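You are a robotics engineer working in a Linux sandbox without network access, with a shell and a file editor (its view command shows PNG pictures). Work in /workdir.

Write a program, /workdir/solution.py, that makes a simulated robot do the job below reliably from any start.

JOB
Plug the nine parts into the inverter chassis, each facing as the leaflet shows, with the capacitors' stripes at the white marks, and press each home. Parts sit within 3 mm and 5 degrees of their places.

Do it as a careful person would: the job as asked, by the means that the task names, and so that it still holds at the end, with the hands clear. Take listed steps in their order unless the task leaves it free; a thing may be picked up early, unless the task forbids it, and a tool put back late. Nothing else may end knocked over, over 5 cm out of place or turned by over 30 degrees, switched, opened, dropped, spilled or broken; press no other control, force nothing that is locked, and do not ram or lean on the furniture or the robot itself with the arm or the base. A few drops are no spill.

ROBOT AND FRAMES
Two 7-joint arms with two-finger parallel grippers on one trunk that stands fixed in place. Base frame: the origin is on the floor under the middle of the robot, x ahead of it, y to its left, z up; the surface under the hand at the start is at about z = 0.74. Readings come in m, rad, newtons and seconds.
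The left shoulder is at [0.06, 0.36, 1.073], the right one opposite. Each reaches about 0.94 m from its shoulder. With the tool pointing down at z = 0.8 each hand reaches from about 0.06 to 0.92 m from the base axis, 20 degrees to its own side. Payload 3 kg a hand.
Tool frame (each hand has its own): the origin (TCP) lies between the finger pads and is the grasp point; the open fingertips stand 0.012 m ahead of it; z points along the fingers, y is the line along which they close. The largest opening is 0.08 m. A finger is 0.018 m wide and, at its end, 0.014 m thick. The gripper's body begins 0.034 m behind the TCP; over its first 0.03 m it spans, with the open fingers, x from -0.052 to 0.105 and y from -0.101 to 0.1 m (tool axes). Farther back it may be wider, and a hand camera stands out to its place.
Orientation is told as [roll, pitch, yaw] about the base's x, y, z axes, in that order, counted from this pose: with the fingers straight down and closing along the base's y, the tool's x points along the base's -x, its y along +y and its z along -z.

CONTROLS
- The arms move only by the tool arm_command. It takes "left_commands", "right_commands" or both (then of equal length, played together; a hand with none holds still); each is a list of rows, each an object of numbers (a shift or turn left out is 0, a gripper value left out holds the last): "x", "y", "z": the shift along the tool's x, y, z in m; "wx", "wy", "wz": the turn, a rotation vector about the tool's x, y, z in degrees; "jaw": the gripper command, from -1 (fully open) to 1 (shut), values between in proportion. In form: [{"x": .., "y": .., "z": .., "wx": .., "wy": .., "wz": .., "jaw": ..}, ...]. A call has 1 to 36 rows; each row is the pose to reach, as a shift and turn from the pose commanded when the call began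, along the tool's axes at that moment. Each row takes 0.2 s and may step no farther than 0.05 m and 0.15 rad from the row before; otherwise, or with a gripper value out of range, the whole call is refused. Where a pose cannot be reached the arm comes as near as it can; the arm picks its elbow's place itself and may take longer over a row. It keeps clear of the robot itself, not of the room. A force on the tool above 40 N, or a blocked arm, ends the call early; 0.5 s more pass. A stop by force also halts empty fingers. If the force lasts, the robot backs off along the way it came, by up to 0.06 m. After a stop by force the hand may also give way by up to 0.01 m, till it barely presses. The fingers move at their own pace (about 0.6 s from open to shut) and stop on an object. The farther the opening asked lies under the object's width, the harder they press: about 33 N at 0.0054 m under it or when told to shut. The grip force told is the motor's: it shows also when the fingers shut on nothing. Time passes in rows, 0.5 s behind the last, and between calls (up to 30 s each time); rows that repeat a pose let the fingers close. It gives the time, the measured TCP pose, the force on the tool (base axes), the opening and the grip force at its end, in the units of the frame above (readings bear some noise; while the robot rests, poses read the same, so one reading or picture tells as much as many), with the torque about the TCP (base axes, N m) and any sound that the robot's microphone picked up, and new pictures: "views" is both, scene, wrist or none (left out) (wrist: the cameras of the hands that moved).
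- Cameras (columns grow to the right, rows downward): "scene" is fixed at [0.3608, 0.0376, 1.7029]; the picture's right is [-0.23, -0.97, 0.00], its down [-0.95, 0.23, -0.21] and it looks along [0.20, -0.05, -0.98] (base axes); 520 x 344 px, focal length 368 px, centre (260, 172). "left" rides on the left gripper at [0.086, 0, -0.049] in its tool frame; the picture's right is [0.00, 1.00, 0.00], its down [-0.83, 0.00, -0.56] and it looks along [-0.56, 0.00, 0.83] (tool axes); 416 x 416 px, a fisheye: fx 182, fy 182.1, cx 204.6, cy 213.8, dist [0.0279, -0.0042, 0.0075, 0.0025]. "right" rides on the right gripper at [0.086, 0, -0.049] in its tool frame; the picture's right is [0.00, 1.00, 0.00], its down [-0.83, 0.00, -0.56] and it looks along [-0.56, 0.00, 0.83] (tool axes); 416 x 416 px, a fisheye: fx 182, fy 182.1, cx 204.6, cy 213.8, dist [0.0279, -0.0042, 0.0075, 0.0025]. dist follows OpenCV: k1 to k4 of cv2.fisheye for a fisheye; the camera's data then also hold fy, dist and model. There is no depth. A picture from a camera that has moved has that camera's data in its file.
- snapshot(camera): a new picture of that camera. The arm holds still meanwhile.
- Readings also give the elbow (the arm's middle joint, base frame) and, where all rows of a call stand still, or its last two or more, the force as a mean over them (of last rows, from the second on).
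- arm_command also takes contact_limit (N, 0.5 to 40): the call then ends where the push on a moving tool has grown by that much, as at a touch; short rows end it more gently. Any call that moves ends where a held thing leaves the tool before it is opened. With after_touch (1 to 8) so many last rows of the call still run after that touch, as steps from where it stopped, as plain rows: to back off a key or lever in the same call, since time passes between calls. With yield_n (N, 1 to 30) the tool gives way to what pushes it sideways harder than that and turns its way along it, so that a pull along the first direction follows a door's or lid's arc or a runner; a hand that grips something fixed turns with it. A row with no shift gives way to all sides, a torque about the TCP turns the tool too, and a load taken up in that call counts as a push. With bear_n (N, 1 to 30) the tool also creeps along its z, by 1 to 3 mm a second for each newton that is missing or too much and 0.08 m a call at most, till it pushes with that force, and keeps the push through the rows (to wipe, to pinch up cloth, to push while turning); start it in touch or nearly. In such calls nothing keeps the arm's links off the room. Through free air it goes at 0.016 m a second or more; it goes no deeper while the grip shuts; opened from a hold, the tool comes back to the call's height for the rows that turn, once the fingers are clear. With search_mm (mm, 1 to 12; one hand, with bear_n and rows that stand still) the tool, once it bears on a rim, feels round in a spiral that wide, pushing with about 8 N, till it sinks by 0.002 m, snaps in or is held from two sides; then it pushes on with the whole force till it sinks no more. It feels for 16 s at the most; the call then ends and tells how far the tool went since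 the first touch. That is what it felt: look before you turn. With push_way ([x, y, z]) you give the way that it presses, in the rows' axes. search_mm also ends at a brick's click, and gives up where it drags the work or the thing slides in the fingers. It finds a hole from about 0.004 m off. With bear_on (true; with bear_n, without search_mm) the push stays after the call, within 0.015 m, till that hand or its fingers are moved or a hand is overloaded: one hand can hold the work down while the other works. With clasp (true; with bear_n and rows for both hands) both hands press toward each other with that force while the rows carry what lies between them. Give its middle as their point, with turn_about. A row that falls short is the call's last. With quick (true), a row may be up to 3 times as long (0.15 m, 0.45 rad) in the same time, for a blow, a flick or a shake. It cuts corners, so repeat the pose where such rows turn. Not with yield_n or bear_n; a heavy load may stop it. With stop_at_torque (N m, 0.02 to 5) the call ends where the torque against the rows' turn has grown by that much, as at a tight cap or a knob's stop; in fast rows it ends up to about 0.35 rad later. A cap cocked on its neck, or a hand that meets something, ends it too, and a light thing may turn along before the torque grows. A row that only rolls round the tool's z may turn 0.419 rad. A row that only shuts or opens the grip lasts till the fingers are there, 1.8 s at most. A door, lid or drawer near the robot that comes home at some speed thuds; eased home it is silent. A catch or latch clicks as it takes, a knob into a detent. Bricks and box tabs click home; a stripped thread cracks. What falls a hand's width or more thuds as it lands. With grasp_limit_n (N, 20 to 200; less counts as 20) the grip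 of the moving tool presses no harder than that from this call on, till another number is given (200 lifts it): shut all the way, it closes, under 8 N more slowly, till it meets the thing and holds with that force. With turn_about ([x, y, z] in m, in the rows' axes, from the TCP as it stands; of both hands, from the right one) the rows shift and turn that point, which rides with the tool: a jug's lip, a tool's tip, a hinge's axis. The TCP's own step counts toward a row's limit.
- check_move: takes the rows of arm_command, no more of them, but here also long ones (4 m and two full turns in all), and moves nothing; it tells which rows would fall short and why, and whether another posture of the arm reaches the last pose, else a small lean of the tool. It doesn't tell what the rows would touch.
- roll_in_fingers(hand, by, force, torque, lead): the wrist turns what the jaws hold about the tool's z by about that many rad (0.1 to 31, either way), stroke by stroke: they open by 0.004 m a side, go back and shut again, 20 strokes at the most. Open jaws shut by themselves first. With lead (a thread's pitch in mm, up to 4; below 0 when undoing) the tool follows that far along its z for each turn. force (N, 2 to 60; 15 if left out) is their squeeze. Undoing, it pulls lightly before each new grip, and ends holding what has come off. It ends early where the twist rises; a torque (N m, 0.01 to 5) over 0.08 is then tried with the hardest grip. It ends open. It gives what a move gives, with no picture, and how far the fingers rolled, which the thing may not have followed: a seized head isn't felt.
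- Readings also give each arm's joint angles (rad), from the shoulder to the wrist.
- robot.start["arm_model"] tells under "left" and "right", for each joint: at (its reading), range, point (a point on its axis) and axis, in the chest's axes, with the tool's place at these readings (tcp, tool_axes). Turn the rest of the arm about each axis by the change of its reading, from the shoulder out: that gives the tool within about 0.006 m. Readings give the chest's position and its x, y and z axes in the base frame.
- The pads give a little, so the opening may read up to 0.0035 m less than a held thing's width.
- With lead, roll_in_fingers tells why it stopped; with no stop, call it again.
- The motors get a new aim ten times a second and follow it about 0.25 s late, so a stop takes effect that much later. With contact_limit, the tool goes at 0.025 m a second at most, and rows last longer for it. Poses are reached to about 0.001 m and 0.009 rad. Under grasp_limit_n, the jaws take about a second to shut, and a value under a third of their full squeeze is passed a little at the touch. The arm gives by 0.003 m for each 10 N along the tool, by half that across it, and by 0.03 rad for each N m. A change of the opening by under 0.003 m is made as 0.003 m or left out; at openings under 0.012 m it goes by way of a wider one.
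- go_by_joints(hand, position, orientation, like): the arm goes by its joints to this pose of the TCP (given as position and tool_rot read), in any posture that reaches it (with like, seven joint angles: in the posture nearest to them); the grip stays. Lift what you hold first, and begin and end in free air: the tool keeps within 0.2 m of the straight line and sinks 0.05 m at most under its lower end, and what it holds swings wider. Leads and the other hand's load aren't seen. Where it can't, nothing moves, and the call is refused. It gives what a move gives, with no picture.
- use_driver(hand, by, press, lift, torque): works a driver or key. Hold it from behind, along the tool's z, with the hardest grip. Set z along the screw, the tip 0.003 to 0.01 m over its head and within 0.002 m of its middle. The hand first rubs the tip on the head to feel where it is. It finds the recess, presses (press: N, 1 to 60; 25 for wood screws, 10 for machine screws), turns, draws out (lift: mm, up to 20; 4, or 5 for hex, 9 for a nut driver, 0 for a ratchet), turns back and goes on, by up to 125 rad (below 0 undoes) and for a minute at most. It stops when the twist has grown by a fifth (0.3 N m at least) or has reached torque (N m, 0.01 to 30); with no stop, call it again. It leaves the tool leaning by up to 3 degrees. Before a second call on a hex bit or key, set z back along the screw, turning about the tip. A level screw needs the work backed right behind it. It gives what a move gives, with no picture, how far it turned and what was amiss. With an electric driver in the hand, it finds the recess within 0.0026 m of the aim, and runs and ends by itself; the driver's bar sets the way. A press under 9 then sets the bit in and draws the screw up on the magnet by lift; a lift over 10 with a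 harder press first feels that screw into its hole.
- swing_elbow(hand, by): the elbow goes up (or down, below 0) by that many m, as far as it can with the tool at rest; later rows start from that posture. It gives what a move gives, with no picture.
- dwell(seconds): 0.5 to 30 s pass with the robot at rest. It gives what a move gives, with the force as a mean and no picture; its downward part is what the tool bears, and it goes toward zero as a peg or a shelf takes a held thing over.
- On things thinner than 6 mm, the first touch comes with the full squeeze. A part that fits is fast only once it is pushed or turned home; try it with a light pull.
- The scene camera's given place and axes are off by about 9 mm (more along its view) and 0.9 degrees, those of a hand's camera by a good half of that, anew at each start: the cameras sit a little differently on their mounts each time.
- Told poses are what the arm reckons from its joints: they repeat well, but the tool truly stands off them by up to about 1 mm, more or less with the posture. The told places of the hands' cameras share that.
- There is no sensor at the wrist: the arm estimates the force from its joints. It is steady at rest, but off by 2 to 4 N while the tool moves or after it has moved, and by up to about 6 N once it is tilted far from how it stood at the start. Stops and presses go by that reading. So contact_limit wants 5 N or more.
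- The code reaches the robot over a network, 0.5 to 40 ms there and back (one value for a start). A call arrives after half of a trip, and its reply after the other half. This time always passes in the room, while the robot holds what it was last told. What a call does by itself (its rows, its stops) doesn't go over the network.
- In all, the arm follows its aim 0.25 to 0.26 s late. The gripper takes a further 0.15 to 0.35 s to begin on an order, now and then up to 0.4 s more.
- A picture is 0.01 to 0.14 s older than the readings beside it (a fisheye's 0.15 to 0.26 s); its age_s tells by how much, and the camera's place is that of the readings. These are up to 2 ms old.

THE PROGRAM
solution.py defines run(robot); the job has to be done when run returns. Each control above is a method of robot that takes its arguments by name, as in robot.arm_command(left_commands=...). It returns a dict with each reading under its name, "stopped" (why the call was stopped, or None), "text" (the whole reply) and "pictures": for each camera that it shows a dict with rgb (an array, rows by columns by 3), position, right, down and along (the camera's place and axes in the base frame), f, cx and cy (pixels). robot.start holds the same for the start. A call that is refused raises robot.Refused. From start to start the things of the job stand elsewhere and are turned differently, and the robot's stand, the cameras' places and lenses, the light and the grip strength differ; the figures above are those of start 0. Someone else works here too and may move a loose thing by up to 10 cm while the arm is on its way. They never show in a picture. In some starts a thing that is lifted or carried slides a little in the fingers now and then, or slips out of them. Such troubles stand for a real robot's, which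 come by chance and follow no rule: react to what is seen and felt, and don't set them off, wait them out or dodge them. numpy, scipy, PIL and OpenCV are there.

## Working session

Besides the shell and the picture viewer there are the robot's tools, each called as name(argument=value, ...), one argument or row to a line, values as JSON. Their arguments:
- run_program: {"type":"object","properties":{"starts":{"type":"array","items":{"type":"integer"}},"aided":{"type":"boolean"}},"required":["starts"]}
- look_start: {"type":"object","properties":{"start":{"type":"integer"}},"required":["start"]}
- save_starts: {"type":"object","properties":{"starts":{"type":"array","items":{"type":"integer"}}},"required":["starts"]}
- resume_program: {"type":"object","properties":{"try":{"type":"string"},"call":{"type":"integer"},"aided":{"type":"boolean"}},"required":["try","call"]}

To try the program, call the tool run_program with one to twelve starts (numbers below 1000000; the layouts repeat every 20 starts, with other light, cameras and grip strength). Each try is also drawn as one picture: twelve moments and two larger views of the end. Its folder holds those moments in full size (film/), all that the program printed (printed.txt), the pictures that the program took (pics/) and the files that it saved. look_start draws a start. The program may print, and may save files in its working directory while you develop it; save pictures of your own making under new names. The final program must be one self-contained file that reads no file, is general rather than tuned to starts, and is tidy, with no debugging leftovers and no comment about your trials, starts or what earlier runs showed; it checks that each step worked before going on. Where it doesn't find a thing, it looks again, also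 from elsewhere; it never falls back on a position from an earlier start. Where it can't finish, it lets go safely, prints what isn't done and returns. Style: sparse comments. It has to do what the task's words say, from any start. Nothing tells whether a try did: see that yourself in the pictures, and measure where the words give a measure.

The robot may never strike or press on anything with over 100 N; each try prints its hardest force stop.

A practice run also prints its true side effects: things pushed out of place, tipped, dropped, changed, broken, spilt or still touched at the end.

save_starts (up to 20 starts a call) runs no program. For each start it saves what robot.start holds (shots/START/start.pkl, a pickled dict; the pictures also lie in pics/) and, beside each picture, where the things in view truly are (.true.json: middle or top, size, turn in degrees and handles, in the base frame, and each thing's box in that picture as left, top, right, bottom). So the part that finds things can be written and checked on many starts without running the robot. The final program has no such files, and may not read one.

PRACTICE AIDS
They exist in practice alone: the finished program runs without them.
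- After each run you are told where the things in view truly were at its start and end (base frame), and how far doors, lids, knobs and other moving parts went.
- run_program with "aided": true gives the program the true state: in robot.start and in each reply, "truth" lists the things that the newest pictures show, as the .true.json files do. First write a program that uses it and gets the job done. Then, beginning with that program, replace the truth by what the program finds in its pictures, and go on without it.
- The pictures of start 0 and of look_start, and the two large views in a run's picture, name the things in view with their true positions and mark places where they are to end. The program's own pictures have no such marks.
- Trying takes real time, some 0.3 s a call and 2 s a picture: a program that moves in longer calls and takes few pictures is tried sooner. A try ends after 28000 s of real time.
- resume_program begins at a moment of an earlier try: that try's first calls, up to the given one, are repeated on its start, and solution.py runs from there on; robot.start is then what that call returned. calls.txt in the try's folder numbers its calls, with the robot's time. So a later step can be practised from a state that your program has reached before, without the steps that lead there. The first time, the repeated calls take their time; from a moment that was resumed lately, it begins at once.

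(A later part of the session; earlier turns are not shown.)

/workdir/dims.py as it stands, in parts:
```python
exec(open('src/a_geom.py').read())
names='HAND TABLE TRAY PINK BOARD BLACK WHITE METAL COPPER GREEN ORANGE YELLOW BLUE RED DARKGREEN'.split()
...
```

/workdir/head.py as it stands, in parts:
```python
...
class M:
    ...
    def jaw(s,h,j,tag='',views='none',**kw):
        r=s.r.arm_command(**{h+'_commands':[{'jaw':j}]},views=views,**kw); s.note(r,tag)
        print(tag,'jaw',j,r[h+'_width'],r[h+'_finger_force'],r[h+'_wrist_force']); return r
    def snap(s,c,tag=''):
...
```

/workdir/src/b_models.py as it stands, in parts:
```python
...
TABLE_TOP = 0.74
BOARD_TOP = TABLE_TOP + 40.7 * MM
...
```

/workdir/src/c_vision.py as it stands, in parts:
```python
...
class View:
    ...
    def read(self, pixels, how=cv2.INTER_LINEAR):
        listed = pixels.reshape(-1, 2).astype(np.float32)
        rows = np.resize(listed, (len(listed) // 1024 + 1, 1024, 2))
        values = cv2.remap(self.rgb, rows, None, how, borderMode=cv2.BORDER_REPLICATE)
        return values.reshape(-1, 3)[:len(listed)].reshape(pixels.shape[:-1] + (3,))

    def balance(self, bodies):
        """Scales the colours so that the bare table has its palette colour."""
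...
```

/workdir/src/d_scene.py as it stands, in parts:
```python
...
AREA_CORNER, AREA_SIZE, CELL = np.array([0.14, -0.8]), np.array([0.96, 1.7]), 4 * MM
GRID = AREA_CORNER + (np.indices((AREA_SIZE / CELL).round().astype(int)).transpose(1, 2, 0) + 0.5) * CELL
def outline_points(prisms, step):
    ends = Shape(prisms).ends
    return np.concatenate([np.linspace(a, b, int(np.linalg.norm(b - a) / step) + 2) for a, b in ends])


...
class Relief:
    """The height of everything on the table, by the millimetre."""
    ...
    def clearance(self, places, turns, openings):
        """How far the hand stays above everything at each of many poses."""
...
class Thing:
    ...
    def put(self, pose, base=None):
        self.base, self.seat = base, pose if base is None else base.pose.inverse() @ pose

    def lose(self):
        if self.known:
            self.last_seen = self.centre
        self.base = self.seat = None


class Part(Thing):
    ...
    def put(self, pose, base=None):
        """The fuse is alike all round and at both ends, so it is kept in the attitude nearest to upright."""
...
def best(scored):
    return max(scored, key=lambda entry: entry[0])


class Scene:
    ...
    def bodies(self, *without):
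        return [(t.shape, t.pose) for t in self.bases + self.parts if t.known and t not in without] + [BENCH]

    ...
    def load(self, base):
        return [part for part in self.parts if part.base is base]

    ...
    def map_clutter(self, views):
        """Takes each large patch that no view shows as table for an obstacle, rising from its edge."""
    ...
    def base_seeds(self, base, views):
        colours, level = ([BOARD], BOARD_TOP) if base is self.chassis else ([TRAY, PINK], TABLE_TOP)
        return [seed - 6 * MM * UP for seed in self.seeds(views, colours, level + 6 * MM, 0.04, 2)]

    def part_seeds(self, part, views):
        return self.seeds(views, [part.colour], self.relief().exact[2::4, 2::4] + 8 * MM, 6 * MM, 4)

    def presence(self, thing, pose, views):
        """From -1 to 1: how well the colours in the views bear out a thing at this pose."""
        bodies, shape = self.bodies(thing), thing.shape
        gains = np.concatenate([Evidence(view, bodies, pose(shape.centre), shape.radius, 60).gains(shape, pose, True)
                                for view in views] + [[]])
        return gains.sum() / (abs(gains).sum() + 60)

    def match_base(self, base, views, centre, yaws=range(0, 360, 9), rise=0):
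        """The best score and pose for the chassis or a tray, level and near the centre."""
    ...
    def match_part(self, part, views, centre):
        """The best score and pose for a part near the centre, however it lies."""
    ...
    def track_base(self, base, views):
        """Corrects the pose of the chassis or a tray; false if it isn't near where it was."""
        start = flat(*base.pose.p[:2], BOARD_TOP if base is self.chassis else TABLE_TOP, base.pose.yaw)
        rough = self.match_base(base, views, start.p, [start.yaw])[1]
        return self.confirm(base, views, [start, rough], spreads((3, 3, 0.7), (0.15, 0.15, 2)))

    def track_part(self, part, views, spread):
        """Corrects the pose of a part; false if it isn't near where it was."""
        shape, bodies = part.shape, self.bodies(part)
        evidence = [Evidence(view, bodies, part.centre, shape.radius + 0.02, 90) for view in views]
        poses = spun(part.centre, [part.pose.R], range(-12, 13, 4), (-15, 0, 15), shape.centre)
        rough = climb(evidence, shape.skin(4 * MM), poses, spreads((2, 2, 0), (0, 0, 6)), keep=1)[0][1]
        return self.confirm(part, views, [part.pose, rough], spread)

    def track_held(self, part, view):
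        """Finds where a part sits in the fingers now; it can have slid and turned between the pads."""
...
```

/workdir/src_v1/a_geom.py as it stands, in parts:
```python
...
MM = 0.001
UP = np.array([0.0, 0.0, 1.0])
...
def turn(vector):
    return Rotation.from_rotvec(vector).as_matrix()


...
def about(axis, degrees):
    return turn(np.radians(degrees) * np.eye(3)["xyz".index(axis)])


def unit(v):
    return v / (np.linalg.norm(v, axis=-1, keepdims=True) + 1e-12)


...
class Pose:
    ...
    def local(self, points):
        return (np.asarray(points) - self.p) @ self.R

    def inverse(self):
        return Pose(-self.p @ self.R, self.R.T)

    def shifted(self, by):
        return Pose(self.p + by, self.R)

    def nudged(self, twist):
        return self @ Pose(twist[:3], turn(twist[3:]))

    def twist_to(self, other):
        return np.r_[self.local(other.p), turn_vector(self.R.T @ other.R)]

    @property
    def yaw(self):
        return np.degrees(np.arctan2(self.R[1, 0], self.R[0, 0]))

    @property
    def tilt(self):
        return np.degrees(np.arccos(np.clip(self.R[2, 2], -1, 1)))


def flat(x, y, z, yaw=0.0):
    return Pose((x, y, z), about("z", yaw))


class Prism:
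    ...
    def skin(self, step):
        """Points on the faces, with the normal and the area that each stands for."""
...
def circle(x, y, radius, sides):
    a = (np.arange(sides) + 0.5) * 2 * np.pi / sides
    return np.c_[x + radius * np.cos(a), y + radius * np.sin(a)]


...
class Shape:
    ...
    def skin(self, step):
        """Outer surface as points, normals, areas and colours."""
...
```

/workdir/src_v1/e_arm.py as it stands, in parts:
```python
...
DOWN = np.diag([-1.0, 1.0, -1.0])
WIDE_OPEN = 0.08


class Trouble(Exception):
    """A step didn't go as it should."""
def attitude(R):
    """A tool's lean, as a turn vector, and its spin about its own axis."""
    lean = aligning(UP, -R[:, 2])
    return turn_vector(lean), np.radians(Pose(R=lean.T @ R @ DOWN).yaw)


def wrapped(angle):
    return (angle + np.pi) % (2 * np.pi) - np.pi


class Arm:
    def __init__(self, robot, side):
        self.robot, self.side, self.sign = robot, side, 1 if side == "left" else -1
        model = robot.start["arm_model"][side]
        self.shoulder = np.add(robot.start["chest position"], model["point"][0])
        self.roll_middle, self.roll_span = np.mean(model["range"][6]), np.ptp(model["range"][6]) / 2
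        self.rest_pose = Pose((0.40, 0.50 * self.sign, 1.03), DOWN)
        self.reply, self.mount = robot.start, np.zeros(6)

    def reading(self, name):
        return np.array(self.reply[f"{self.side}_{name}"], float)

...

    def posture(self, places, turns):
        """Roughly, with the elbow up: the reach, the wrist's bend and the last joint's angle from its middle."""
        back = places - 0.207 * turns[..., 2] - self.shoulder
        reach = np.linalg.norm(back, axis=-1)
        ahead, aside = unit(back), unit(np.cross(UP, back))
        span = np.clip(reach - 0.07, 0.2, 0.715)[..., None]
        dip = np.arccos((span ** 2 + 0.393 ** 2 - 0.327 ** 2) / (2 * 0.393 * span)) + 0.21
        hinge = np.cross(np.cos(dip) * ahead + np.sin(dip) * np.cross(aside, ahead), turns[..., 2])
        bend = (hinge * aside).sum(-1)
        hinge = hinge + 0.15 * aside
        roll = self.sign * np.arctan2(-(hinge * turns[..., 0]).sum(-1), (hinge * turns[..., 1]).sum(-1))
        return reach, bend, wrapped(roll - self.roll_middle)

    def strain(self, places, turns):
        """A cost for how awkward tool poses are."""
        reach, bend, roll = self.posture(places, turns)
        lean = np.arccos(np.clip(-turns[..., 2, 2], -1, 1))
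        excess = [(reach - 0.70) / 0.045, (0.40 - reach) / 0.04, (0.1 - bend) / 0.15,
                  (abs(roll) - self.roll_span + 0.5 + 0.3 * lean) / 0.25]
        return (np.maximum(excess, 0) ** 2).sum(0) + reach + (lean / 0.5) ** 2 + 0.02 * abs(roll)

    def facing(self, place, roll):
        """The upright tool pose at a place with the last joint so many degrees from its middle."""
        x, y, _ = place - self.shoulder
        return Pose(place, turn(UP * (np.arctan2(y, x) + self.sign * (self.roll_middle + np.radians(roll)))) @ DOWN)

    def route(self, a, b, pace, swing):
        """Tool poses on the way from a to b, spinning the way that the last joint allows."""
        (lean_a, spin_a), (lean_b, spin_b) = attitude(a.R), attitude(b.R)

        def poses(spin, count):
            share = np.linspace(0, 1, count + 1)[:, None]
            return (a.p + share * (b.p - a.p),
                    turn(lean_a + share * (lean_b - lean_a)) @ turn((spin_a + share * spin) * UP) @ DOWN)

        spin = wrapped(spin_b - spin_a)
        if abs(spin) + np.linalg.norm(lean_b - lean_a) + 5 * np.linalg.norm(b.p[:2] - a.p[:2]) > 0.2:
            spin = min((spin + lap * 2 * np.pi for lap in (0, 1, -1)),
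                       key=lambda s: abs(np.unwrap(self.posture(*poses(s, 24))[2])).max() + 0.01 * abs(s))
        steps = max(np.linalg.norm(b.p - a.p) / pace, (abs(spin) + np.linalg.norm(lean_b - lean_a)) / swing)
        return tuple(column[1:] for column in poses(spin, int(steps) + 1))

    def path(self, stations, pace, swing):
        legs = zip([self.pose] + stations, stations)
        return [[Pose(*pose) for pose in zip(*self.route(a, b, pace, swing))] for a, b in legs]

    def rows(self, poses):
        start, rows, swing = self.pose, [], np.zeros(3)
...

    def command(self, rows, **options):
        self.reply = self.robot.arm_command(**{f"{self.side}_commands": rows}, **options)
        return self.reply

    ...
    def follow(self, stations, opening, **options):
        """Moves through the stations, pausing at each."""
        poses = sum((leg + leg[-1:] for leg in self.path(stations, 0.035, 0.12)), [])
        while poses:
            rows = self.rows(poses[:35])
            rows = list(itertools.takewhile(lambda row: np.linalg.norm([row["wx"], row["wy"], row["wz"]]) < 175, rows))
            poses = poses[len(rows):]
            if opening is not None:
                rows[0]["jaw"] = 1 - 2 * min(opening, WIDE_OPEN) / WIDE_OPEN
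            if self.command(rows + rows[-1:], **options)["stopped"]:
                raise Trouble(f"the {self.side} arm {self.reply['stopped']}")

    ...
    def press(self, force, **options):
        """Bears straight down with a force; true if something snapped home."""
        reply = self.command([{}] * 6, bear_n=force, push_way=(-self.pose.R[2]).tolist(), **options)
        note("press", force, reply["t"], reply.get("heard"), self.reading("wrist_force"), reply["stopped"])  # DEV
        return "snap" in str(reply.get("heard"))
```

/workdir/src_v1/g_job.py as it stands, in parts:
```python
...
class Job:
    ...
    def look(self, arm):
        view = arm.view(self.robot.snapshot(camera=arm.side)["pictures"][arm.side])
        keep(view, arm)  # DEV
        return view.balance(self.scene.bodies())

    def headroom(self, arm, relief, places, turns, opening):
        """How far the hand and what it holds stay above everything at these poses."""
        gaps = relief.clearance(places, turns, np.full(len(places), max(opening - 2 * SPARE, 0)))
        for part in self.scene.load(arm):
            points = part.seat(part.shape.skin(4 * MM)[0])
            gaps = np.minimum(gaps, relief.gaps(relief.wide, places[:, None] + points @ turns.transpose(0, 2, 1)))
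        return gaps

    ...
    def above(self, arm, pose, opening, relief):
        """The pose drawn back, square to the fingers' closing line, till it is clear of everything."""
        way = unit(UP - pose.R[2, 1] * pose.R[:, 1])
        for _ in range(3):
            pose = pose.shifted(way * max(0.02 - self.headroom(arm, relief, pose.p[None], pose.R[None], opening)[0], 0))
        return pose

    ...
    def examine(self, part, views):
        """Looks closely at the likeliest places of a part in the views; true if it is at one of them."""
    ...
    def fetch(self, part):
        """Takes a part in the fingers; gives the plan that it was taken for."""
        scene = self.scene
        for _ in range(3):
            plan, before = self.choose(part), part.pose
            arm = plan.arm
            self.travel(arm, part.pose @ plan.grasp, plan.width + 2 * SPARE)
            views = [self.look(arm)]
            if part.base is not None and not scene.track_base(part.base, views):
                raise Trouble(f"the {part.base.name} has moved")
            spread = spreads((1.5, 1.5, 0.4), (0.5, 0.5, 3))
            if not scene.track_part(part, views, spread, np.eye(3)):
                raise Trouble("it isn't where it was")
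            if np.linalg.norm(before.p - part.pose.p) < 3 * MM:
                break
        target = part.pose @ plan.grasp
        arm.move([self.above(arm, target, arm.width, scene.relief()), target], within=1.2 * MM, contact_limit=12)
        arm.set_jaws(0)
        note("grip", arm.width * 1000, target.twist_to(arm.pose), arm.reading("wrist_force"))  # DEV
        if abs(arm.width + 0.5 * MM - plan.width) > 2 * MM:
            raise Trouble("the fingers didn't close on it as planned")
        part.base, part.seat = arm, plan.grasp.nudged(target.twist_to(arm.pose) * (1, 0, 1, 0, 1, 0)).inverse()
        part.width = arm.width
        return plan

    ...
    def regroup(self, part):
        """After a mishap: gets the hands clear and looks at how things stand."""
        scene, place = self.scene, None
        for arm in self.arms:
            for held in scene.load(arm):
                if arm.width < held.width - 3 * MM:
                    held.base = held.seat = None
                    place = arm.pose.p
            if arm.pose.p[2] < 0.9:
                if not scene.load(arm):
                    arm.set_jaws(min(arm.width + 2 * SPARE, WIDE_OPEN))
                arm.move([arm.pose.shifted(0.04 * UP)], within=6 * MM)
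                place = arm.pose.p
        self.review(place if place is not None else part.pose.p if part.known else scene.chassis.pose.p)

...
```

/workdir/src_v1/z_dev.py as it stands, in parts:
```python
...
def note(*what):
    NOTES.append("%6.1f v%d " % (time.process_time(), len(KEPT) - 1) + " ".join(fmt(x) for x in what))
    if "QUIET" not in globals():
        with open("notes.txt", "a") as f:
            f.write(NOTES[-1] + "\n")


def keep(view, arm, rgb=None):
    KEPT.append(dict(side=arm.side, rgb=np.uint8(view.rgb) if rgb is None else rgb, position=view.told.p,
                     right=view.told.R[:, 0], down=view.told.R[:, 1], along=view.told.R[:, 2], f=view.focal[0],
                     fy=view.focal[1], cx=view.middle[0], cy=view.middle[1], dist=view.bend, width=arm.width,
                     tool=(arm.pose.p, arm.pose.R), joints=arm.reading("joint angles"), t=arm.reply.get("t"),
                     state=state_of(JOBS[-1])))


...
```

View /workdir/start0/pics/000_scene.png

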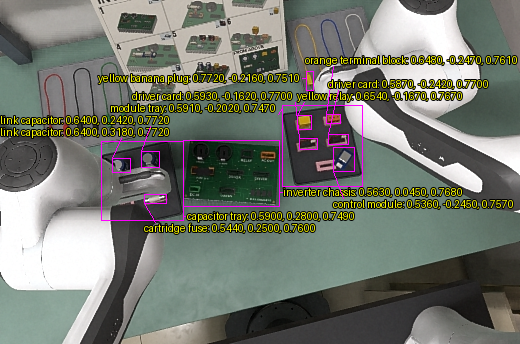

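```bash
cd /workdir && python3 - <<'E'
import re
p='src/e_arm.py'; s=open(p).read()
s=s.replace('''WIDE_OPEN = 0.08
''','''WIDE_OPEN = 0.08
WRIST_POINTS = 0.07 * np.r_[[-UP], np.c_[circle(0, 0, 0.7, 8), np.full(8, -0.7)], np.c_[circle(0, 0, 1, 8), np.zeros(8)]]
''')
s=s.replace('''        self.reply, self.mount = robot.start, np.zeros(6)
''','''        self.easy_joints = [0, 0, 0, 2.3, 0, 0.9, 0]
        self.reply, self.mount, self.tangled = robot.start, np.zeros(6), False
''')
a=s.index('    def posture('); b=s.index('    def facing(')
s=s[:a]+'''    def posture(self, places, turns):
        """Roughly, with the elbow up: the reach, the wrist's bend and place, the last joint's angle from its middle."""
        pointing = turns[..., 2]
        back = places - 0.207 * pointing - self.shoulder
        reach = np.linalg.norm(back, axis=-1)
        ahead, aside = unit(back), unit(np.cross(UP, back))
        span = np.clip(reach - 0.07, 0.2, 0.715)[..., None]
        dip = np.arccos((span ** 2 + 0.393 ** 2 - 0.327 ** 2) / (2 * 0.393 * span)) + 0.21
        hinge = np.cross(np.cos(dip) * ahead + np.sin(dip) * np.cross(aside, ahead), pointing)
        bend = (hinge * aside).sum(-1)
        hinge = hinge + 0.15 * aside
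        wrist = back + self.shoulder + 0.088 * unit(np.cross(hinge, pointing))
        roll = self.sign * np.arctan2(-(hinge * turns[..., 0]).sum(-1), (hinge * turns[..., 1]).sum(-1))
        return reach, bend, wrist, wrapped(roll - self.roll_middle)

    @property
    def roll(self):
        return self.posture(self.pose.p, self.pose.R)[3]

    def wrist_gaps(self, relief, places, turns):
        return relief.gaps(relief.wide, self.posture(places, turns)[2][:, None] + WRIST_POINTS)

    def strain(self, places, turns):
        """A cost for how awkward tool poses are."""
        reach, bend, _, roll = self.posture(places, turns)
        lean = lean_of(turns)
        excess = [(reach - 0.70) / 0.045, (0.40 - reach) / 0.04, (0.1 - bend) / 0.15,
                  (abs(roll) - self.roll_span + 0.5 + 0.3 * lean) / 0.25]
        return (np.maximum(excess, 0) ** 2).sum(0) + reach + (lean / 0.5) ** 2 + 0.02 * abs(roll)

'''+s[b:]
s=s.replace('''def wrapped(angle):''','''def lean_of(turns):
    return np.arccos(np.clip(-turns[..., 2, 2], -1, 1))


def jaw_for(opening):
    return 1 - 2 * min(opening, WIDE_OPEN) / WIDE_OPEN


def wrapped(angle):''')
a=s.index('    def route('); b=s.index('    def path(')
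s=s[:a]+'''    def route(self, a, b, pace, swing):
        """Tool poses on the way from a to b, wide of the shoulder and spinning the way that the last joint allows."""
        (lean_a, spin_a), (lean_b, spin_b) = attitude(a.R), attitude(b.R)
        line = np.linspace(a.p, b.p, 41) - self.shoulder
        radii = np.linalg.norm(line[:, :2], axis=1)
        line[:, :2] *= np.maximum(min(0.38, radii[0], radii[-1]) / radii, 1)[:, None]
        way = np.r_[0, np.cumsum(np.linalg.norm(np.diff(line, axis=0), axis=1) + 1e-9)]

        def poses(spin, count):
            share = np.linspace(0, 1, count + 1)[:, None]
            return (self.shoulder + np.hstack([np.interp(share * way[-1], way, column) for column in line.T]),
                    turn(lean_a + share * (lean_b - lean_a)) @ turn((spin_a + share * spin) * UP) @ DOWN)

        spin, leaning = wrapped(spin_b - spin_a), np.linalg.norm(lean_b - lean_a)
        if abs(spin) + leaning + 5 * np.linalg.norm(b.p[:2] - a.p[:2]) > 0.2:
            spin = min((spin + lap * 2 * np.pi for lap in (0, 1, -1)),
                       key=lambda s: abs(np.unwrap(self.posture(*poses(s, 24))[3])).max() + 0.01 * abs(s))
        steps = max(way[-1] / pace, (abs(spin) + leaning) / swing)
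        return tuple(column[1:] for column in poses(spin, int(steps) + 1))

'''+s[b:]
a=s.index('    def command(')
s=s[:a]+'''    def call(self, control, **arguments):
        try:
            self.reply = control(**arguments)
        except self.robot.Refused as refusal:
            self.tangled = True
            raise Trouble(f"the {self.side} arm refuses: {refusal}") from None
        return self.reply

    def command(self, rows, **options):
        return self.call(self.robot.arm_command, **{f"{self.side}_commands": rows}, **options)

    def can_follow(self, stations):
        rows = self.rows(sum(self.path(stations, 0.3, 0.5), []))
        try:
            text = self.robot.check_move(**{f"{self.side}_commands": rows[:36]})["text"]
        except self.robot.Refused:
            note("refused")  # DEV
            return False
        note("check", len(rows), text)  # DEV
        return "would fall short" not in text

    def follow(self, stations, opening=None, **options):
        """Moves through the stations, pausing at each; gives why it stopped early, if it did."""
        poses = sum((leg + leg[-1:] for leg in self.path(stations, 0.035, 0.12)), [])
        while poses:
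            rows = self.rows(poses[:35])
            rows = list(itertools.takewhile(lambda row: np.linalg.norm([row["wx"], row["wy"], row["wz"]]) < 175, rows))
            if opening is not None:
                rows[0]["jaw"] = jaw_for(opening)
            if self.command(rows + rows[-1:], **options)["stopped"]:
                return self.reply["stopped"]
            if not self.pose.is_near(poses[len(rows) - 1], 14 * MM, 1.7):
                break
            poses = poses[len(rows):]
        return None

    def move(self, stations, opening=None, within=6 * MM, **options):
        """Moves through the stations and makes sure of reaching the last."""
        for _ in range(3):
            stopped = self.follow(stations, opening, **options)
            if stopped:
                raise Trouble(f"the {self.side} arm {stopped}")
            if self.pose.is_near(stations[-1], within, 1.2):
                return
            note("miss", self.pose.twist_to(stations[-1]))  # DEV
            if not self.pose.is_near(stations[-1], 0.025, 12):
                break
            stations = stations[-1:]
        if not self.pose.is_near(stations[-1], within + 2 * MM, 2.3):
            self.tangled = True
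            raise Trouble(f"the {self.side} arm doesn't reach its aim")

    def untangle(self):
        """Rises and goes to rest by the joints, in an easy posture."""
        self.follow([self.pose.shifted(max(self.rest_pose.p[2] - self.pose.p[2], 0) * UP)])
        if self.pose.p[2] > TABLE_TOP + 0.2:
            self.call(self.robot.go_by_joints, hand=self.side, position=self.rest_pose.p.tolist(),
                      orientation=[0, 0, 0], like=self.easy_joints)
        self.tangled = False

    def set_jaws(self, opening):
        self.command([{"jaw": jaw_for(opening)}])

    def press(self, force, **options):
        """Bears straight down with a force, then eases off; true if something snapped home."""
        down = (-self.pose.R[2]).tolist()
        reply = self.command([{}] * 6, bear_n=force, push_way=down, **options)
        note("press", force, reply["t"], reply.get("heard"), self.reading("wrist_force"), reply["stopped"])  # DEV
        if np.linalg.norm(self.reading("wrist_force")) > 7:
            self.command([{}] * 6, bear_n=1, push_way=down)
        return "snap" in str(reply.get("heard"))
'''
# a chunked move that lags is carried on from where it stands
s=s.replace('''            if not self.pose.is_near(poses[len(rows) - 1], 14 * MM, 1.7):
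                break
            poses = poses[len(rows):]
''','''            poses = poses[len(rows):]
''')
open(p,'w').write(s)

p='src/a_geom.py'; s=open(p).read()
s=s.replace('''    @property
    def yaw(self):''','''    def is_near(self, other, distance, degrees):
        twist = self.twist_to(other)
        return np.linalg.norm(twist[:3]) < distance and np.linalg.norm(twist[3:]) < np.radians(degrees)

    @property
    def yaw(self):''')
open(p,'w').write(s)
E
cat > src/f_plan.py <<'E'


# ---------------------------------------------------------------- choosing grasps and places

SPARE = 5 * MM


class Grasps:
    """Tool poses in a part's frame, each with the width that it takes, the opening for it and a cost."""

    def __init__(self, places, turns, widths, openings, costs):
        self.columns = places, turns, widths, openings, costs
        self.places, self.turns, self.widths, self.openings, self.costs = self.columns

    def __getitem__(self, which):
        return Grasps(*(column[which] for column in self.columns))

    def __len__(self):
        return len(self.costs)

    def at(self, pose):
        return pose(self.places), pose.R @ self.turns

    def dearer(self, by):
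        return Grasps(*self.columns[:-1], self.costs + by)

    def clear_at(self, pose, relief):
        """Those that leave the hand clear of everything with the part at a pose; close calls cost more."""
        turns = self.at(pose)[1]
        some = self[(turns[:, 2, 2] < -0.45) & (abs(turns[:, 2, 1]) < 0.43)]
        places, turns = some.at(pose)
        gaps = relief.clearance(places, turns, some.openings)
        return some.dearer(np.maximum(1 - gaps / (5 * MM), 0) ** 2 + 8 * turns[:, 2, 1] ** 2)[gaps > 1.2 * MM]


def with_openings(places, turns, widths, costs):
    """Each grasp twice: with room to spare beside the part and, dearer, with half of that."""
    both = [(places, turns, widths, widths + 2 * SPARE, costs), (places, turns, widths, widths + SPARE, costs + 1.5)]
    return Grasps(*map(np.concatenate, zip(*both)))


def pinch_grasps(kind, pinch):
    azimuth, x, y, width, length, low, high = pinch
    across = about("z", azimuth)[:, 0]
    along, origin = np.cross(across, UP), np.array([x, y, 0.0])
    side = 2 * (length // 4 + 2) if length > 10 else 4
    u, z, angle = (g.ravel() for g in np.meshgrid(np.arange(-side, side + 1, 2), np.arange(high + 6, low - 7, -2),
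                                                  np.radians(np.arange(-180, 180, 5))))

    def on_pad(points):
        du, dz = np.float32(points[:, 0] - u[:, None]), np.float32(points[:, 1] - z[:, None])
        sin, cos = np.float32(np.sin(angle)[:, None]), np.float32(np.cos(angle)[:, None])
        return abs(du * cos + dz * sin), du * sin - dz * cos

    face = (np.indices((12, 12)).reshape(2, -1).T + 0.5) / 12 * (length, high - low) + (-length / 2, low)
    touch = np.clip(9.5 - np.abs(on_pad(face)), 0, 1).prod(0)
    full = min(length, 18) * min(high - low, 18)
    cover = np.minimum(touch.mean(1) * length * (high - low) / full, 1)
    lever = touch @ face[:, 0] / (touch.sum(1) + 1e-6) + origin @ along
    costs = 2.5 * (1 - cover) ** 2 + 25 * np.maximum(0.3 - cover, 0) + 1 - full / 324 + (lever / 7) ** 2 + (u / 20) ** 2

    points = (outline_points(kind.shape.prisms, 4 * MM) / MM - origin) @ np.c_[along, UP, across]
    hull, proud = points[ConvexHull(points[:, :2]).vertices], points[abs(points[:, 2]) > width / 2 + 1.5]
    sideways, ahead = on_pad(proud)
    good = (cover > 0.12) & (costs < 7) & (on_pad(hull)[1] > -32).all(1) & ((sideways > 12) | (ahead > 10.5)).all(1)

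    pointing = np.outer(np.sin(angle), along) - np.outer(np.cos(angle), UP)
    places = (origin + np.outer(u, along) + np.outer(z, UP) - 3 * pointing) * MM
    turns = np.stack([np.cross(across, pointing), np.broadcast_to(across, pointing.shape), pointing], 2)
    return [(places[good], turns[good] * flip, np.full(good.sum(), width * MM), costs[good])
            for flip in ((1, 1, 1), (-1, -1, 1))]


@functools.lru_cache(None)
def all_grasps(kind):
    return with_openings(*map(np.concatenate, zip(*sum((pinch_grasps(kind, pinch) for pinch in kind.pinches), []))))


class Plan:
    """One hand takes a part and brings it to a seat on a base, or on the table."""

    def __init__(self, cost, arm, grasp, base, seat):
        self.cost, self.arm, self.base, self.seat = cost, arm, base, seat
        self.grasp, self.width, self.opening = Pose(grasp.places, grasp.turns), grasp.widths, grasp.openings

    @property
    def goal(self):
        return self.seat if self.base is None else self.base.pose @ self.seat

    def is_clear(self, grasp, relief, least):
        tool = self.goal @ grasp
        return relief.clearance(tool.p[None], tool.R[None], self.opening[None])[0] > least


def free_spots(relief, near):
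    """A few well separated places on the table with much room round them."""
    room = ndimage.distance_transform_edt(relief.exact[2::4, 2::4] < TABLE_TOP + MM) * CELL
    cost = (np.linalg.norm(GRID - near[:2], axis=2) + 6 * np.maximum(0.15 - room, 0)
            + 5 * np.maximum(0.36 - GRID[..., 0], 0))
    spots = []
    for _ in range(5):
        spots.append(np.r_[GRID.reshape(-1, 2)[cost.argmin()], TABLE_TOP])
        cost[np.linalg.norm(GRID - spots[-1][:2], axis=2) < 0.12] = np.inf
    return spots


class Planner:
    """Finds ways to bring a part home or else to a handier place."""

    def __init__(self, scene, arms, part):
        self.scene, self.arms, self.part = scene, arms, part
        self.relief, self.home = scene.relief(part), scene.chassis.pose @ part.socket
        if part.held:
            grasp = part.seat.inverse()
            self.grasps = with_openings(grasp.p[None], grasp.R[None], np.array([part.width]), np.zeros(1))
        else:
            self.grasps = all_grasps(part.kind).clear_at(part.pose, self.relief)
            for failed in part.failed_grasps:
                self.grasps = self.grasps.dearer(1.5 * ((self.grasps.turns * failed.R).sum((1, 2)) > 2.85))

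    def effort(self, arm, grasps, pose):
        places, turns = grasps.at(pose)
        return arm.strain(places, turns) + 99 * (arm.wrist_gaps(self.relief, places, turns) < 5 * MM)

    def options(self, grasps, base, seat, extra, count):
        """For each arm, the cheapest few unlike grasps that take the part to a seat."""
        part, goal, found = self.part, seat if base is None else base.pose @ seat, []
        for arm in [part.base] if part.held else self.arms:
            costs = grasps.costs + self.effort(arm, grasps, goal) + extra
            if not part.held:
                costs += self.effort(arm, grasps, part.pose)
            if base is not None:
                costs += 0.6 * grasps.costs + 2 * np.maximum(lean_of(grasps.at(goal)[1]) / 0.3 - 1, 0) ** 2
            for _ in range(count):
                if len(costs) and costs.min() < 80:
                    k = costs.argmin()
                    found.append(Plan(costs[k], arm, grasps[k], base, seat))
                    costs[(grasps.turns * grasps.turns[k]).sum((1, 2)) > 2.93] = np.inf
        return found

    def still_to_do(self, pose):
        """A guess at the cost of the steps that follow once the part lies at a pose."""
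        if pose.tilt < 10:
            holds = [about("z", yaw) @ DOWN for yaw in (0, 180)]
            return 6 + min(arm.strain(pose.p, pose.R @ hold) + arm.strain(self.home.p, self.home.R @ hold)
                           for arm in self.arms for hold in holds)
        top = unit(pose.R[:, 2] * (1, 1, 0) + 1e-6)
        hold = about("z", np.degrees(np.arctan2(top[1], top[0]))) @ about("y", min(50, pose.tilt / 2)) @ DOWN
        return 10 + pose.tilt / 8 + min(arm.strain(pose.p, hold) for arm in self.arms)

    def to_socket(self):
        return self.options(self.grasps.clear_at(self.home, self.relief), self.scene.chassis, self.part.socket, 0, 5)

    def to_nest(self):
        part, relief, found = self.part, self.relief, []
        if part.holder.known and (part.held or np.linalg.norm(part.pose.p - part.holder.pose(part.nest.p)) > 5 * MM):
            for seat in (part.nest, part.nest @ flat(0, 0, 0, 180)):
                nest = part.holder.pose @ seat
                if relief.gaps(relief.exact, nest(part.shape.skin(4 * MM)[0])) > -10 * MM:
                    found += self.options(self.grasps.clear_at(nest, relief), part.holder, seat,
                                          self.still_to_do(nest) + 2, 2)
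        return found

    def to_table(self):
        part, found = self.part, []
        bare, spots = Relief([], 0 * self.scene.clutter), free_spots(self.relief, (part.pose.p + self.home.p) / 2)
        for rest, risk in [(rest, 0) for rest in part.kind.steady] + [(part.pose.R, 25)]:
            middle, depth = rest @ part.shape.centre * (1, 1, 0), (part.shape.corners @ rest[2]).min()
            seats = [(k, flat(*spot, yaw) @ Pose(-middle - depth * UP, rest))
                     for k, spot in enumerate(spots) for yaw in range(0, 360, 30)]
            some = self.grasps.clear_at(seats[0][1], bare)
            leans = sum(lean_of(some.at(pose)[1]) ** 2 for pose in (part.pose, seats[0][1]))
            some = some[np.argsort(some.costs + 4 * leans)[:200]]
            for k, seat in seats if len(some) else []:
                found += self.options(some, None, seat, self.still_to_do(seat) + risk + 0.2 * k, 1)
        return found

    def plans(self, homeward=True):
        """The plans, best first; detours are only worked out where no easy way home serves."""
        found = sorted(self.to_socket() if homeward else [], key=lambda plan: plan.cost)
        while found and found[0].cost < 10:
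            yield found.pop(0)
        for plan in sorted(found + self.to_nest() + self.to_table(), key=lambda plan: plan.cost):
            if plan.is_clear(plan.grasp, self.relief, MM):
                yield plan
E
cat > src/g_hands.py <<'E'


# ---------------------------------------------------------------- moving about and looking

class Hands:
    """Both arms, of which one works while the other rests."""

    def __init__(self, robot, scene):
        self.robot, self.scene = robot, scene
        self.arms = [Arm(robot, "left"), Arm(robot, "right")]

    def view(self, arm, reply):
        view = arm.view(reply["pictures"][arm.side])
        keep(view, arm)  # DEV
        return view.balance(self.scene.bodies())

    def look(self, arm):
        return self.view(arm, self.robot.snapshot(camera=arm.side))

    def headroom(self, arm, relief, places, turns, opening):
        """How far the hand and what it holds stay above everything at these poses."""
        gaps = [relief.clearance(places, turns, np.full(len(places), opening)), arm.wrist_gaps(relief, places, turns)]
        for part in self.scene.load(arm):
            points = part.seat(part.shape.skin(4 * MM)[0])
            gaps.append(relief.gaps(relief.wide, places[:, None] + points @ turns.transpose(0, 2, 1)))
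        return np.min(gaps, axis=0)

    def above(self, arm, pose, opening, relief):
        """The pose drawn back, square to the fingers' closing line, till it is clear of everything."""
        way = unit(UP - pose.R[2, 1] * pose.R[:, 1])
        for _ in range(3):
            pose = pose.shifted(way * max(0.02 - self.headroom(arm, relief, pose.p[None], pose.R[None], opening)[0], 0))
        return pose

    def give_way(self, arm):
        for other in self.arms:
            if other is not arm and np.linalg.norm(other.pose.p - other.rest_pose.p) > 0.02:
                self.travel(other, other.rest_pose)

    def travel(self, arm, goal, opening=None):
        """Goes up, across and down to the goal, or to as far above it as keeps the hand clear of everything."""
        if goal is not arm.rest_pose:
            self.give_way(arm)
        relief, start = self.scene.relief(*self.scene.load(arm)), arm.pose
        goal = self.above(arm, goal, opening or arm.width, relief)
        places, turns = arm.route(start, goal, 8 * MM, 0.07)
        level = max((places[:, 2] - self.headroom(arm, relief, places, turns, width)).max() + 0.018
                    for width in (arm.width, opening or arm.width))
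        corners = [pose.shifted(UP * (level - pose.p[2])) for pose in (start, goal) if level > pose.p[2] + MM]
        arm.move(corners + [goal], opening)

    def circle_over(self, place, rolls=(-115, 0, 115), arm=None):
        """Pictures from several sides over a place, by the hand that holds something or else the nearer one."""
        arm = arm or min(self.arms, key=lambda a: (not self.scene.load(a), np.linalg.norm(place - a.shoulder)))
        offset = np.maximum(place, (0.3, -1, 0)) - arm.shoulder
        offset[:2] = unit(offset[:2]) * np.clip(np.linalg.norm(offset[:2]), 0.36, 0.74)
        views = []
        for roll in rolls[::-1] if arm.roll > 0 else rolls:
            self.travel(arm, arm.facing(arm.shoulder + offset, roll), None if self.scene.load(arm) else WIDE_OPEN)
            views.append(self.look(arm))
        return views

    def withdraw(self, arm):
        """Notes a part that has fallen, lets go of anything caught by mistake and lifts the hand clear."""
        arm.call(self.robot.dwell, seconds=1.5)
        for part in self.scene.load(arm):
            if arm.width < part.width - 3 * MM:
                note("EVENT dropped", part.name, part.centre)  # DEV
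                part.lose()
        if not self.scene.load(arm) and arm.width > 3 * MM and arm.reading("finger_force") > 10:
            arm.set_jaws(arm.width + 2 * SPARE)
        if arm.pose.p[2] < TABLE_TOP + 0.14:
            arm.move([arm.pose.shifted(0.04 * UP)], within=0.02)
        if arm.tangled:
            arm.untangle()


class Finder:
    """Finds the things, at first and after they have moved."""
    LOOKOUTS = [np.array([x, y, TABLE_TOP + 0.23]) for x in (0.38, 0.62) for y in (-0.5, -0.17, 0.17, 0.5)]

    def __init__(self, hands):
        self.hands, self.scene = hands, hands.scene
        self.album, self.confirmed = [], set()

    def search(self, thing, examine, views):
        """Looks for a thing in the views and then from one place after another."""
        thing.ruled_out = []
        if thing.known or views and examine(thing, views):
            return
        for spot in sorted(self.LOOKOUTS, key=lambda spot: np.linalg.norm(spot - thing.last_seen)):
            if examine(thing, self.hands.circle_over(spot)):
                return
        raise Trouble(f"the {thing.name} isn't in sight")

    def calibrate(self, arm):
        """Finds how the hand's camera sits on its mount, from views of the chassis; true if that worked."""
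        scene, hands, chassis = self.scene, self.hands, self.scene.chassis
        views = hands.circle_over(chassis.pose.p + 0.10 * UP, (-135, -45, 45, 135), arm)
        hands.travel(arm, arm.facing(arm.pose.p - 0.025 * UP, 90 * np.sign(arm.roll)) @ Pose(R=about("y", 22)))
        views.append(hands.look(arm))
        chassis.lose()
        centres = [chassis.last_seen * (1, 1, 0) + BOARD_TOP * UP] + scene.base_seeds(chassis, views[1:4:2])[:1]
        chassis.put(best(scene.match_base(chassis, views[1:4:2], centre) for centre in centres)[1])
        if scene.calibrate(views):
            self.album += views
            return True
        arm.mount[:] = 0
        return False

    def examine_chassis(self, chassis, views):
        for centre in self.scene.base_seeds(chassis, views):
            chassis.put(self.scene.match_base(chassis, views, centre)[1])
            if all(arm.mount.any() or self.calibrate(arm) or self.calibrate(arm) for arm in self.hands.arms):
                return True
            chassis.lose()
        return False

    def examine_base(self, base, views):
        """Looks closely at the likeliest places of the chassis or a tray; true if it is at one of them."""
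        scene = self.scene
        for centre in scene.base_seeds(base, views):
            close = self.hands.circle_over(centre + 0.11 * UP)
            self.album += close
            rivals = [other for other in scene.bases if not other.known and other.colour == base.colour]
            _, pose, found = best(scene.match_base(other, close, centre) + (other,) for other in rivals)
            found.put(pose)
            if not scene.track_base(found, close):
                found.lose()
                continue
            for part in scene.load(found):
                note("nest", part.name, scene.presence(part, part.pose, close))  # DEV
                if scene.presence(part, part.pose, close) < 0.2:
                    part.lose()
            if base.known:
                return True
        return False

    def examine_part(self, part, views):
        """Looks closely at the likeliest places of a part; true if it is at one of them."""
        scene = self.scene
        centres = [part.last_seen] + scene.part_seeds(part, views)
        note("seeds", part.name, np.array(centres))  # DEV
        for _, pose in sorted((scene.match_part(part, views, centre) for centre in centres), key=lambda m: -m[0]):
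            centre = pose(part.shape.centre)
            tried = any(np.linalg.norm(centre - other) < 0.015 for other in part.ruled_out)
            if not tried and scene.presence(part, pose, views) > 0.15:
                part.put(pose)
                if scene.identify(part, self.hands.circle_over(centre + 0.055 * UP)):
                    note("found", part.name, part.centre, part.pose.yaw, part.pose.tilt)  # DEV
                    return True
                part.ruled_out.append(centre)
        return False

    def survey(self):
        scene = self.scene
        self.album = [self.hands.view(arm, self.hands.robot.start) for arm in self.hands.arms]
        self.search(scene.chassis, self.examine_chassis, self.album[:2])
        for tray in scene.trays:
            self.search(tray, self.examine_base, self.album[:2] + self.album[2::3])
        scene.map_clutter(self.album)
        for part in scene.parts:
            if not part.known:
                self.examine_part(part, self.album[:2] + self.album[-6:])

    def review(self, place, suspects):
        """Looks round a place again, closely at the suspect parts, and finds what has moved."""
        scene = self.scene
        views = self.hands.circle_over(np.r_[place[:2], TABLE_TOP + 0.16])
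        near = [t for t in scene.bases + scene.parts if t.known and np.linalg.norm(t.centre[:2] - place[:2]) < 0.2]
        for base in scene.bases:
            if base in near and not scene.track_base(base, views):
                base.lose()
        for base in scene.bases:
            self.search(base, self.examine_base, views)
        for part in scene.parts:
            if part in near and part.known and not part.held:
                seen = part in suspects and scene.track_part(part, views)
                if not seen and scene.presence(part, part.pose, views) < (0.3 if part in suspects else -0.4):
                    part.lose()
        for part in scene.parts:
            if not part.known and not any(other.held for other in scene.parts):
                self.examine_part(part, views)
        self.confirmed = set(near)

    def check(self, thing, view):
        """Corrects the pose of a thing from one view; an unclear view passes only just after a review."""
        track = self.scene.track_part if isinstance(thing, Part) else self.scene.track_base
        if thing is not None and not track(thing, [view]) and thing not in self.confirmed:
            raise Trouble(f"the {thing.name} isn't where it was")
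E
cat > src/h_job.py <<'E'


# ---------------------------------------------------------------- the job

class Job:
    def __init__(self, robot):
        self.scene = Scene()
        self.hands = Hands(robot, self.scene)
        self.finder = Finder(self.hands)

    def choose(self, part, homeward=True):
        for plan in itertools.islice(Planner(self.scene, self.hands.arms, part).plans(homeward), 24):
            pick, place = part.pose @ plan.grasp, plan.goal @ plan.grasp
            stations = [] if part.held else [pick.shifted(0.08 * UP), pick]
            self.hands.give_way(plan.arm)
            note("plan", part.name, plan.arm.side, plan.cost, plan.grasp.p, 180 - pick.tilt, 180 - place.tilt, plan.width * 1000, plan.opening * 1000, plan.base and plan.base.name, plan.goal.p, plan.goal.tilt)  # DEV
            if plan.arm.can_follow(stations + [pick.shifted(0.08 * UP), place.shifted(0.07 * UP), place]):
                return plan
        raise Trouble("there is no way to take it and bring it on")

    def fetch(self, part):
        """Takes a part in the fingers; gives the plan that it was taken for."""
        hands = self.hands
        for _ in range(3):
            plan, before = self.choose(part), part.pose
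            arm = plan.arm
            hands.travel(arm, part.pose @ plan.grasp, plan.opening)
            view = hands.look(arm)
            part.failed_grasps.append(plan.grasp)
            self.finder.check(part.base, view)
            self.finder.check(part, view)
            if part.pose.is_near(before, 3.5 * MM, 6):
                break
            part.failed_grasps.pop()
        target = part.pose @ plan.grasp
        arm.move([hands.above(arm, target, arm.width, self.scene.relief()), target], within=1.2 * MM, contact_limit=12)
        arm.set_jaws(0)
        note("grip", arm.width * 1000, target.twist_to(arm.pose), arm.reading("wrist_force"))  # DEV
        if abs(arm.width + 0.5 * MM - plan.width) > 2 * MM:
            raise Trouble("the fingers didn't close on it as planned")
        part.base, part.seat = arm, plan.grasp.nudged(target.twist_to(arm.pose) * (1, 0, 1, 0, 1, 0)).inverse()
        part.width, part.undisturbed = arm.width, False
        return plan

    def line_up(self, part, plan):
        """Brings a held part over its goal and measures both; changes the plan if it no longer serves."""
        scene, arm = self.scene, part.base
        for _ in range(4):
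            before = plan.goal @ part.seat.inverse()
            self.hands.travel(arm, before)
            sabotage(self, part, "hover")  # DEV
            view = self.hands.look(arm)
            if abs(arm.width - part.width) > 3 * MM:
                raise Trouble("it has left its place in the fingers")
            self.finder.check(plan.base, view)
            scene.track_held(part, view)
            if not plan.is_clear(part.seat.inverse(), scene.relief(part), -0.5 * MM):
                plan = self.choose(part)
            if before.is_near(plan.goal @ part.seat.inverse(), 4 * MM, 5):
                break
        return plan

    def lower(self, part, plan, yaw=0.0):
        """Sets a held part on the table, or presses it into its nest or socket; true if it got there."""
        arm, aim = part.base, plan.goal @ flat(0, 0, 0, yaw) @ part.seat.inverse()
        arm.move([aim.shifted(13 * MM * UP)], within=MM, contact_limit=12)
        if plan.base is None:
            arm.follow([aim], contact_limit=8)
            return True
        snapped = arm.press(30 if plan.base is self.scene.chassis else 9, search_mm=4)
        note("plug", part.name, snapped, plan.goal.twist_to(part.pose))  # DEV
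        return snapped or abs(plan.goal.local(part.pose.p)[2]) < 1.5 * MM

    def reseat(self, part, plan):
        """Squares up a held part that already stands in its socket and presses it; true if it is home."""
        arm, low = part.base, part.pressed or plan.goal.is_near(part.pose, 2.5 * MM, 12)
        arm.follow([Pose(part.pose.p, plan.goal.R) @ part.seat.inverse()], contact_limit=12)
        part.reseats += 1
        return arm.press(30, search_mm=2) or low

    def release(self, part, plan):
        """Lets go, lifts the hand and looks whether the part stays as it was put."""
        scene, arm = self.scene, part.base
        part.put(part.pose if plan.base is None else plan.goal, plan.base)
        part.pressed = plan.base is scene.chassis
        part.failed_grasps, self.finder.confirmed = [], set()
        arm.set_jaws(part.width + plan.opening - plan.width + 0.5 * MM)
        arm.move([self.hands.above(arm, arm.pose, arm.width, scene.relief())])
        view = self.hands.look(arm)
        self.finder.check(plan.base, view)
        self.finder.check(part, view)

    def deliver(self, part, plan):
        if plan.base is self.scene.chassis and plan.goal.is_near(part.pose, 9 * MM, 12) and self.reseat(part, plan):
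            return self.release(part, plan)
        part.pressed = False
        for yaw in (0, 0, 3.5, -3.5):
            plan = self.line_up(part, plan)
            if self.lower(part, plan, yaw):
                return self.release(part, plan)
        return self.set_down(part)

    def set_down(self, part):
        plan = self.line_up(part, self.choose(part, homeward=False))
        if not self.lower(part, plan):
            raise Trouble("it doesn't go back in its nest")
        self.release(part, plan)

    def is_home(self, part):
        return (part.pressed and part.known and part.base is self.scene.chassis
                and part.socket.is_near(part.seat, 3 * MM, 5 if part.reseats else 3.5))

    def regroup(self, part):
        """After a mishap: gets the hands clear and looks at how things stand."""
        place = part.centre if part.known else self.scene.chassis.pose.p if self.scene.chassis.known else part.last_seen
        for arm in self.hands.arms:
            self.hands.withdraw(arm)
        self.finder.review(place, [part])

    def attempt(self, name, step, *arguments):
        try:
            step(*arguments)
        except Trouble as trouble:
            print(f"{name}: {trouble}")
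            note("TROUBLE", name, trouble)  # DEV
            return False
        return True

    def advance(self, part):
        """Brings a part one step on: home if it can, else to a handier place."""
        for other in self.scene.parts:
            if other.held and other is not part:
                self.set_down(other)
        self.finder.search(part, self.finder.examine_part, [])
        self.deliver(part, self.choose(part) if part.held else self.fetch(part))

    def install(self, part):
        orderly = True
        for _ in range(14):
            if not orderly:
                orderly = self.attempt(part.name, self.regroup, part)
            elif self.is_home(part) or part.pressed and part.reseats > 1:
                return
            else:
                orderly = self.attempt(part.name, self.advance, part)

    def work(self):
        self.finder.survey()
        for _ in range(3):
            for part in self.scene.parts:
                self.install(part)
            self.attempt("last look", self.finder.review, self.scene.chassis.pose.p, self.scene.parts)
            if all(map(self.is_home, self.scene.parts)):
                return

    def clear_away(self, arm):
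        self.hands.withdraw(arm)
        for part in self.scene.load(arm):
            self.set_down(part)
        self.hands.travel(arm, arm.rest_pose)

    def finish(self):
        for arm in self.hands.arms:
            any(self.attempt(f"{arm.side} hand", self.clear_away, arm) for _ in range(3))
        missing = [part.name for part in self.scene.parts if not self.is_home(part)]
        print("Not done: " + ", ".join(missing) if missing else "All nine parts are home.")


def run(robot):
    job = Job(robot)
    job.attempt("job", job.work)
    job.finish()
E
git mv 2>/dev/null; rm src/g_job.py; sed -n 1,5p src/z_dev.py
```

```text
import pickle, time
KEPT, NOTES = [], []
```

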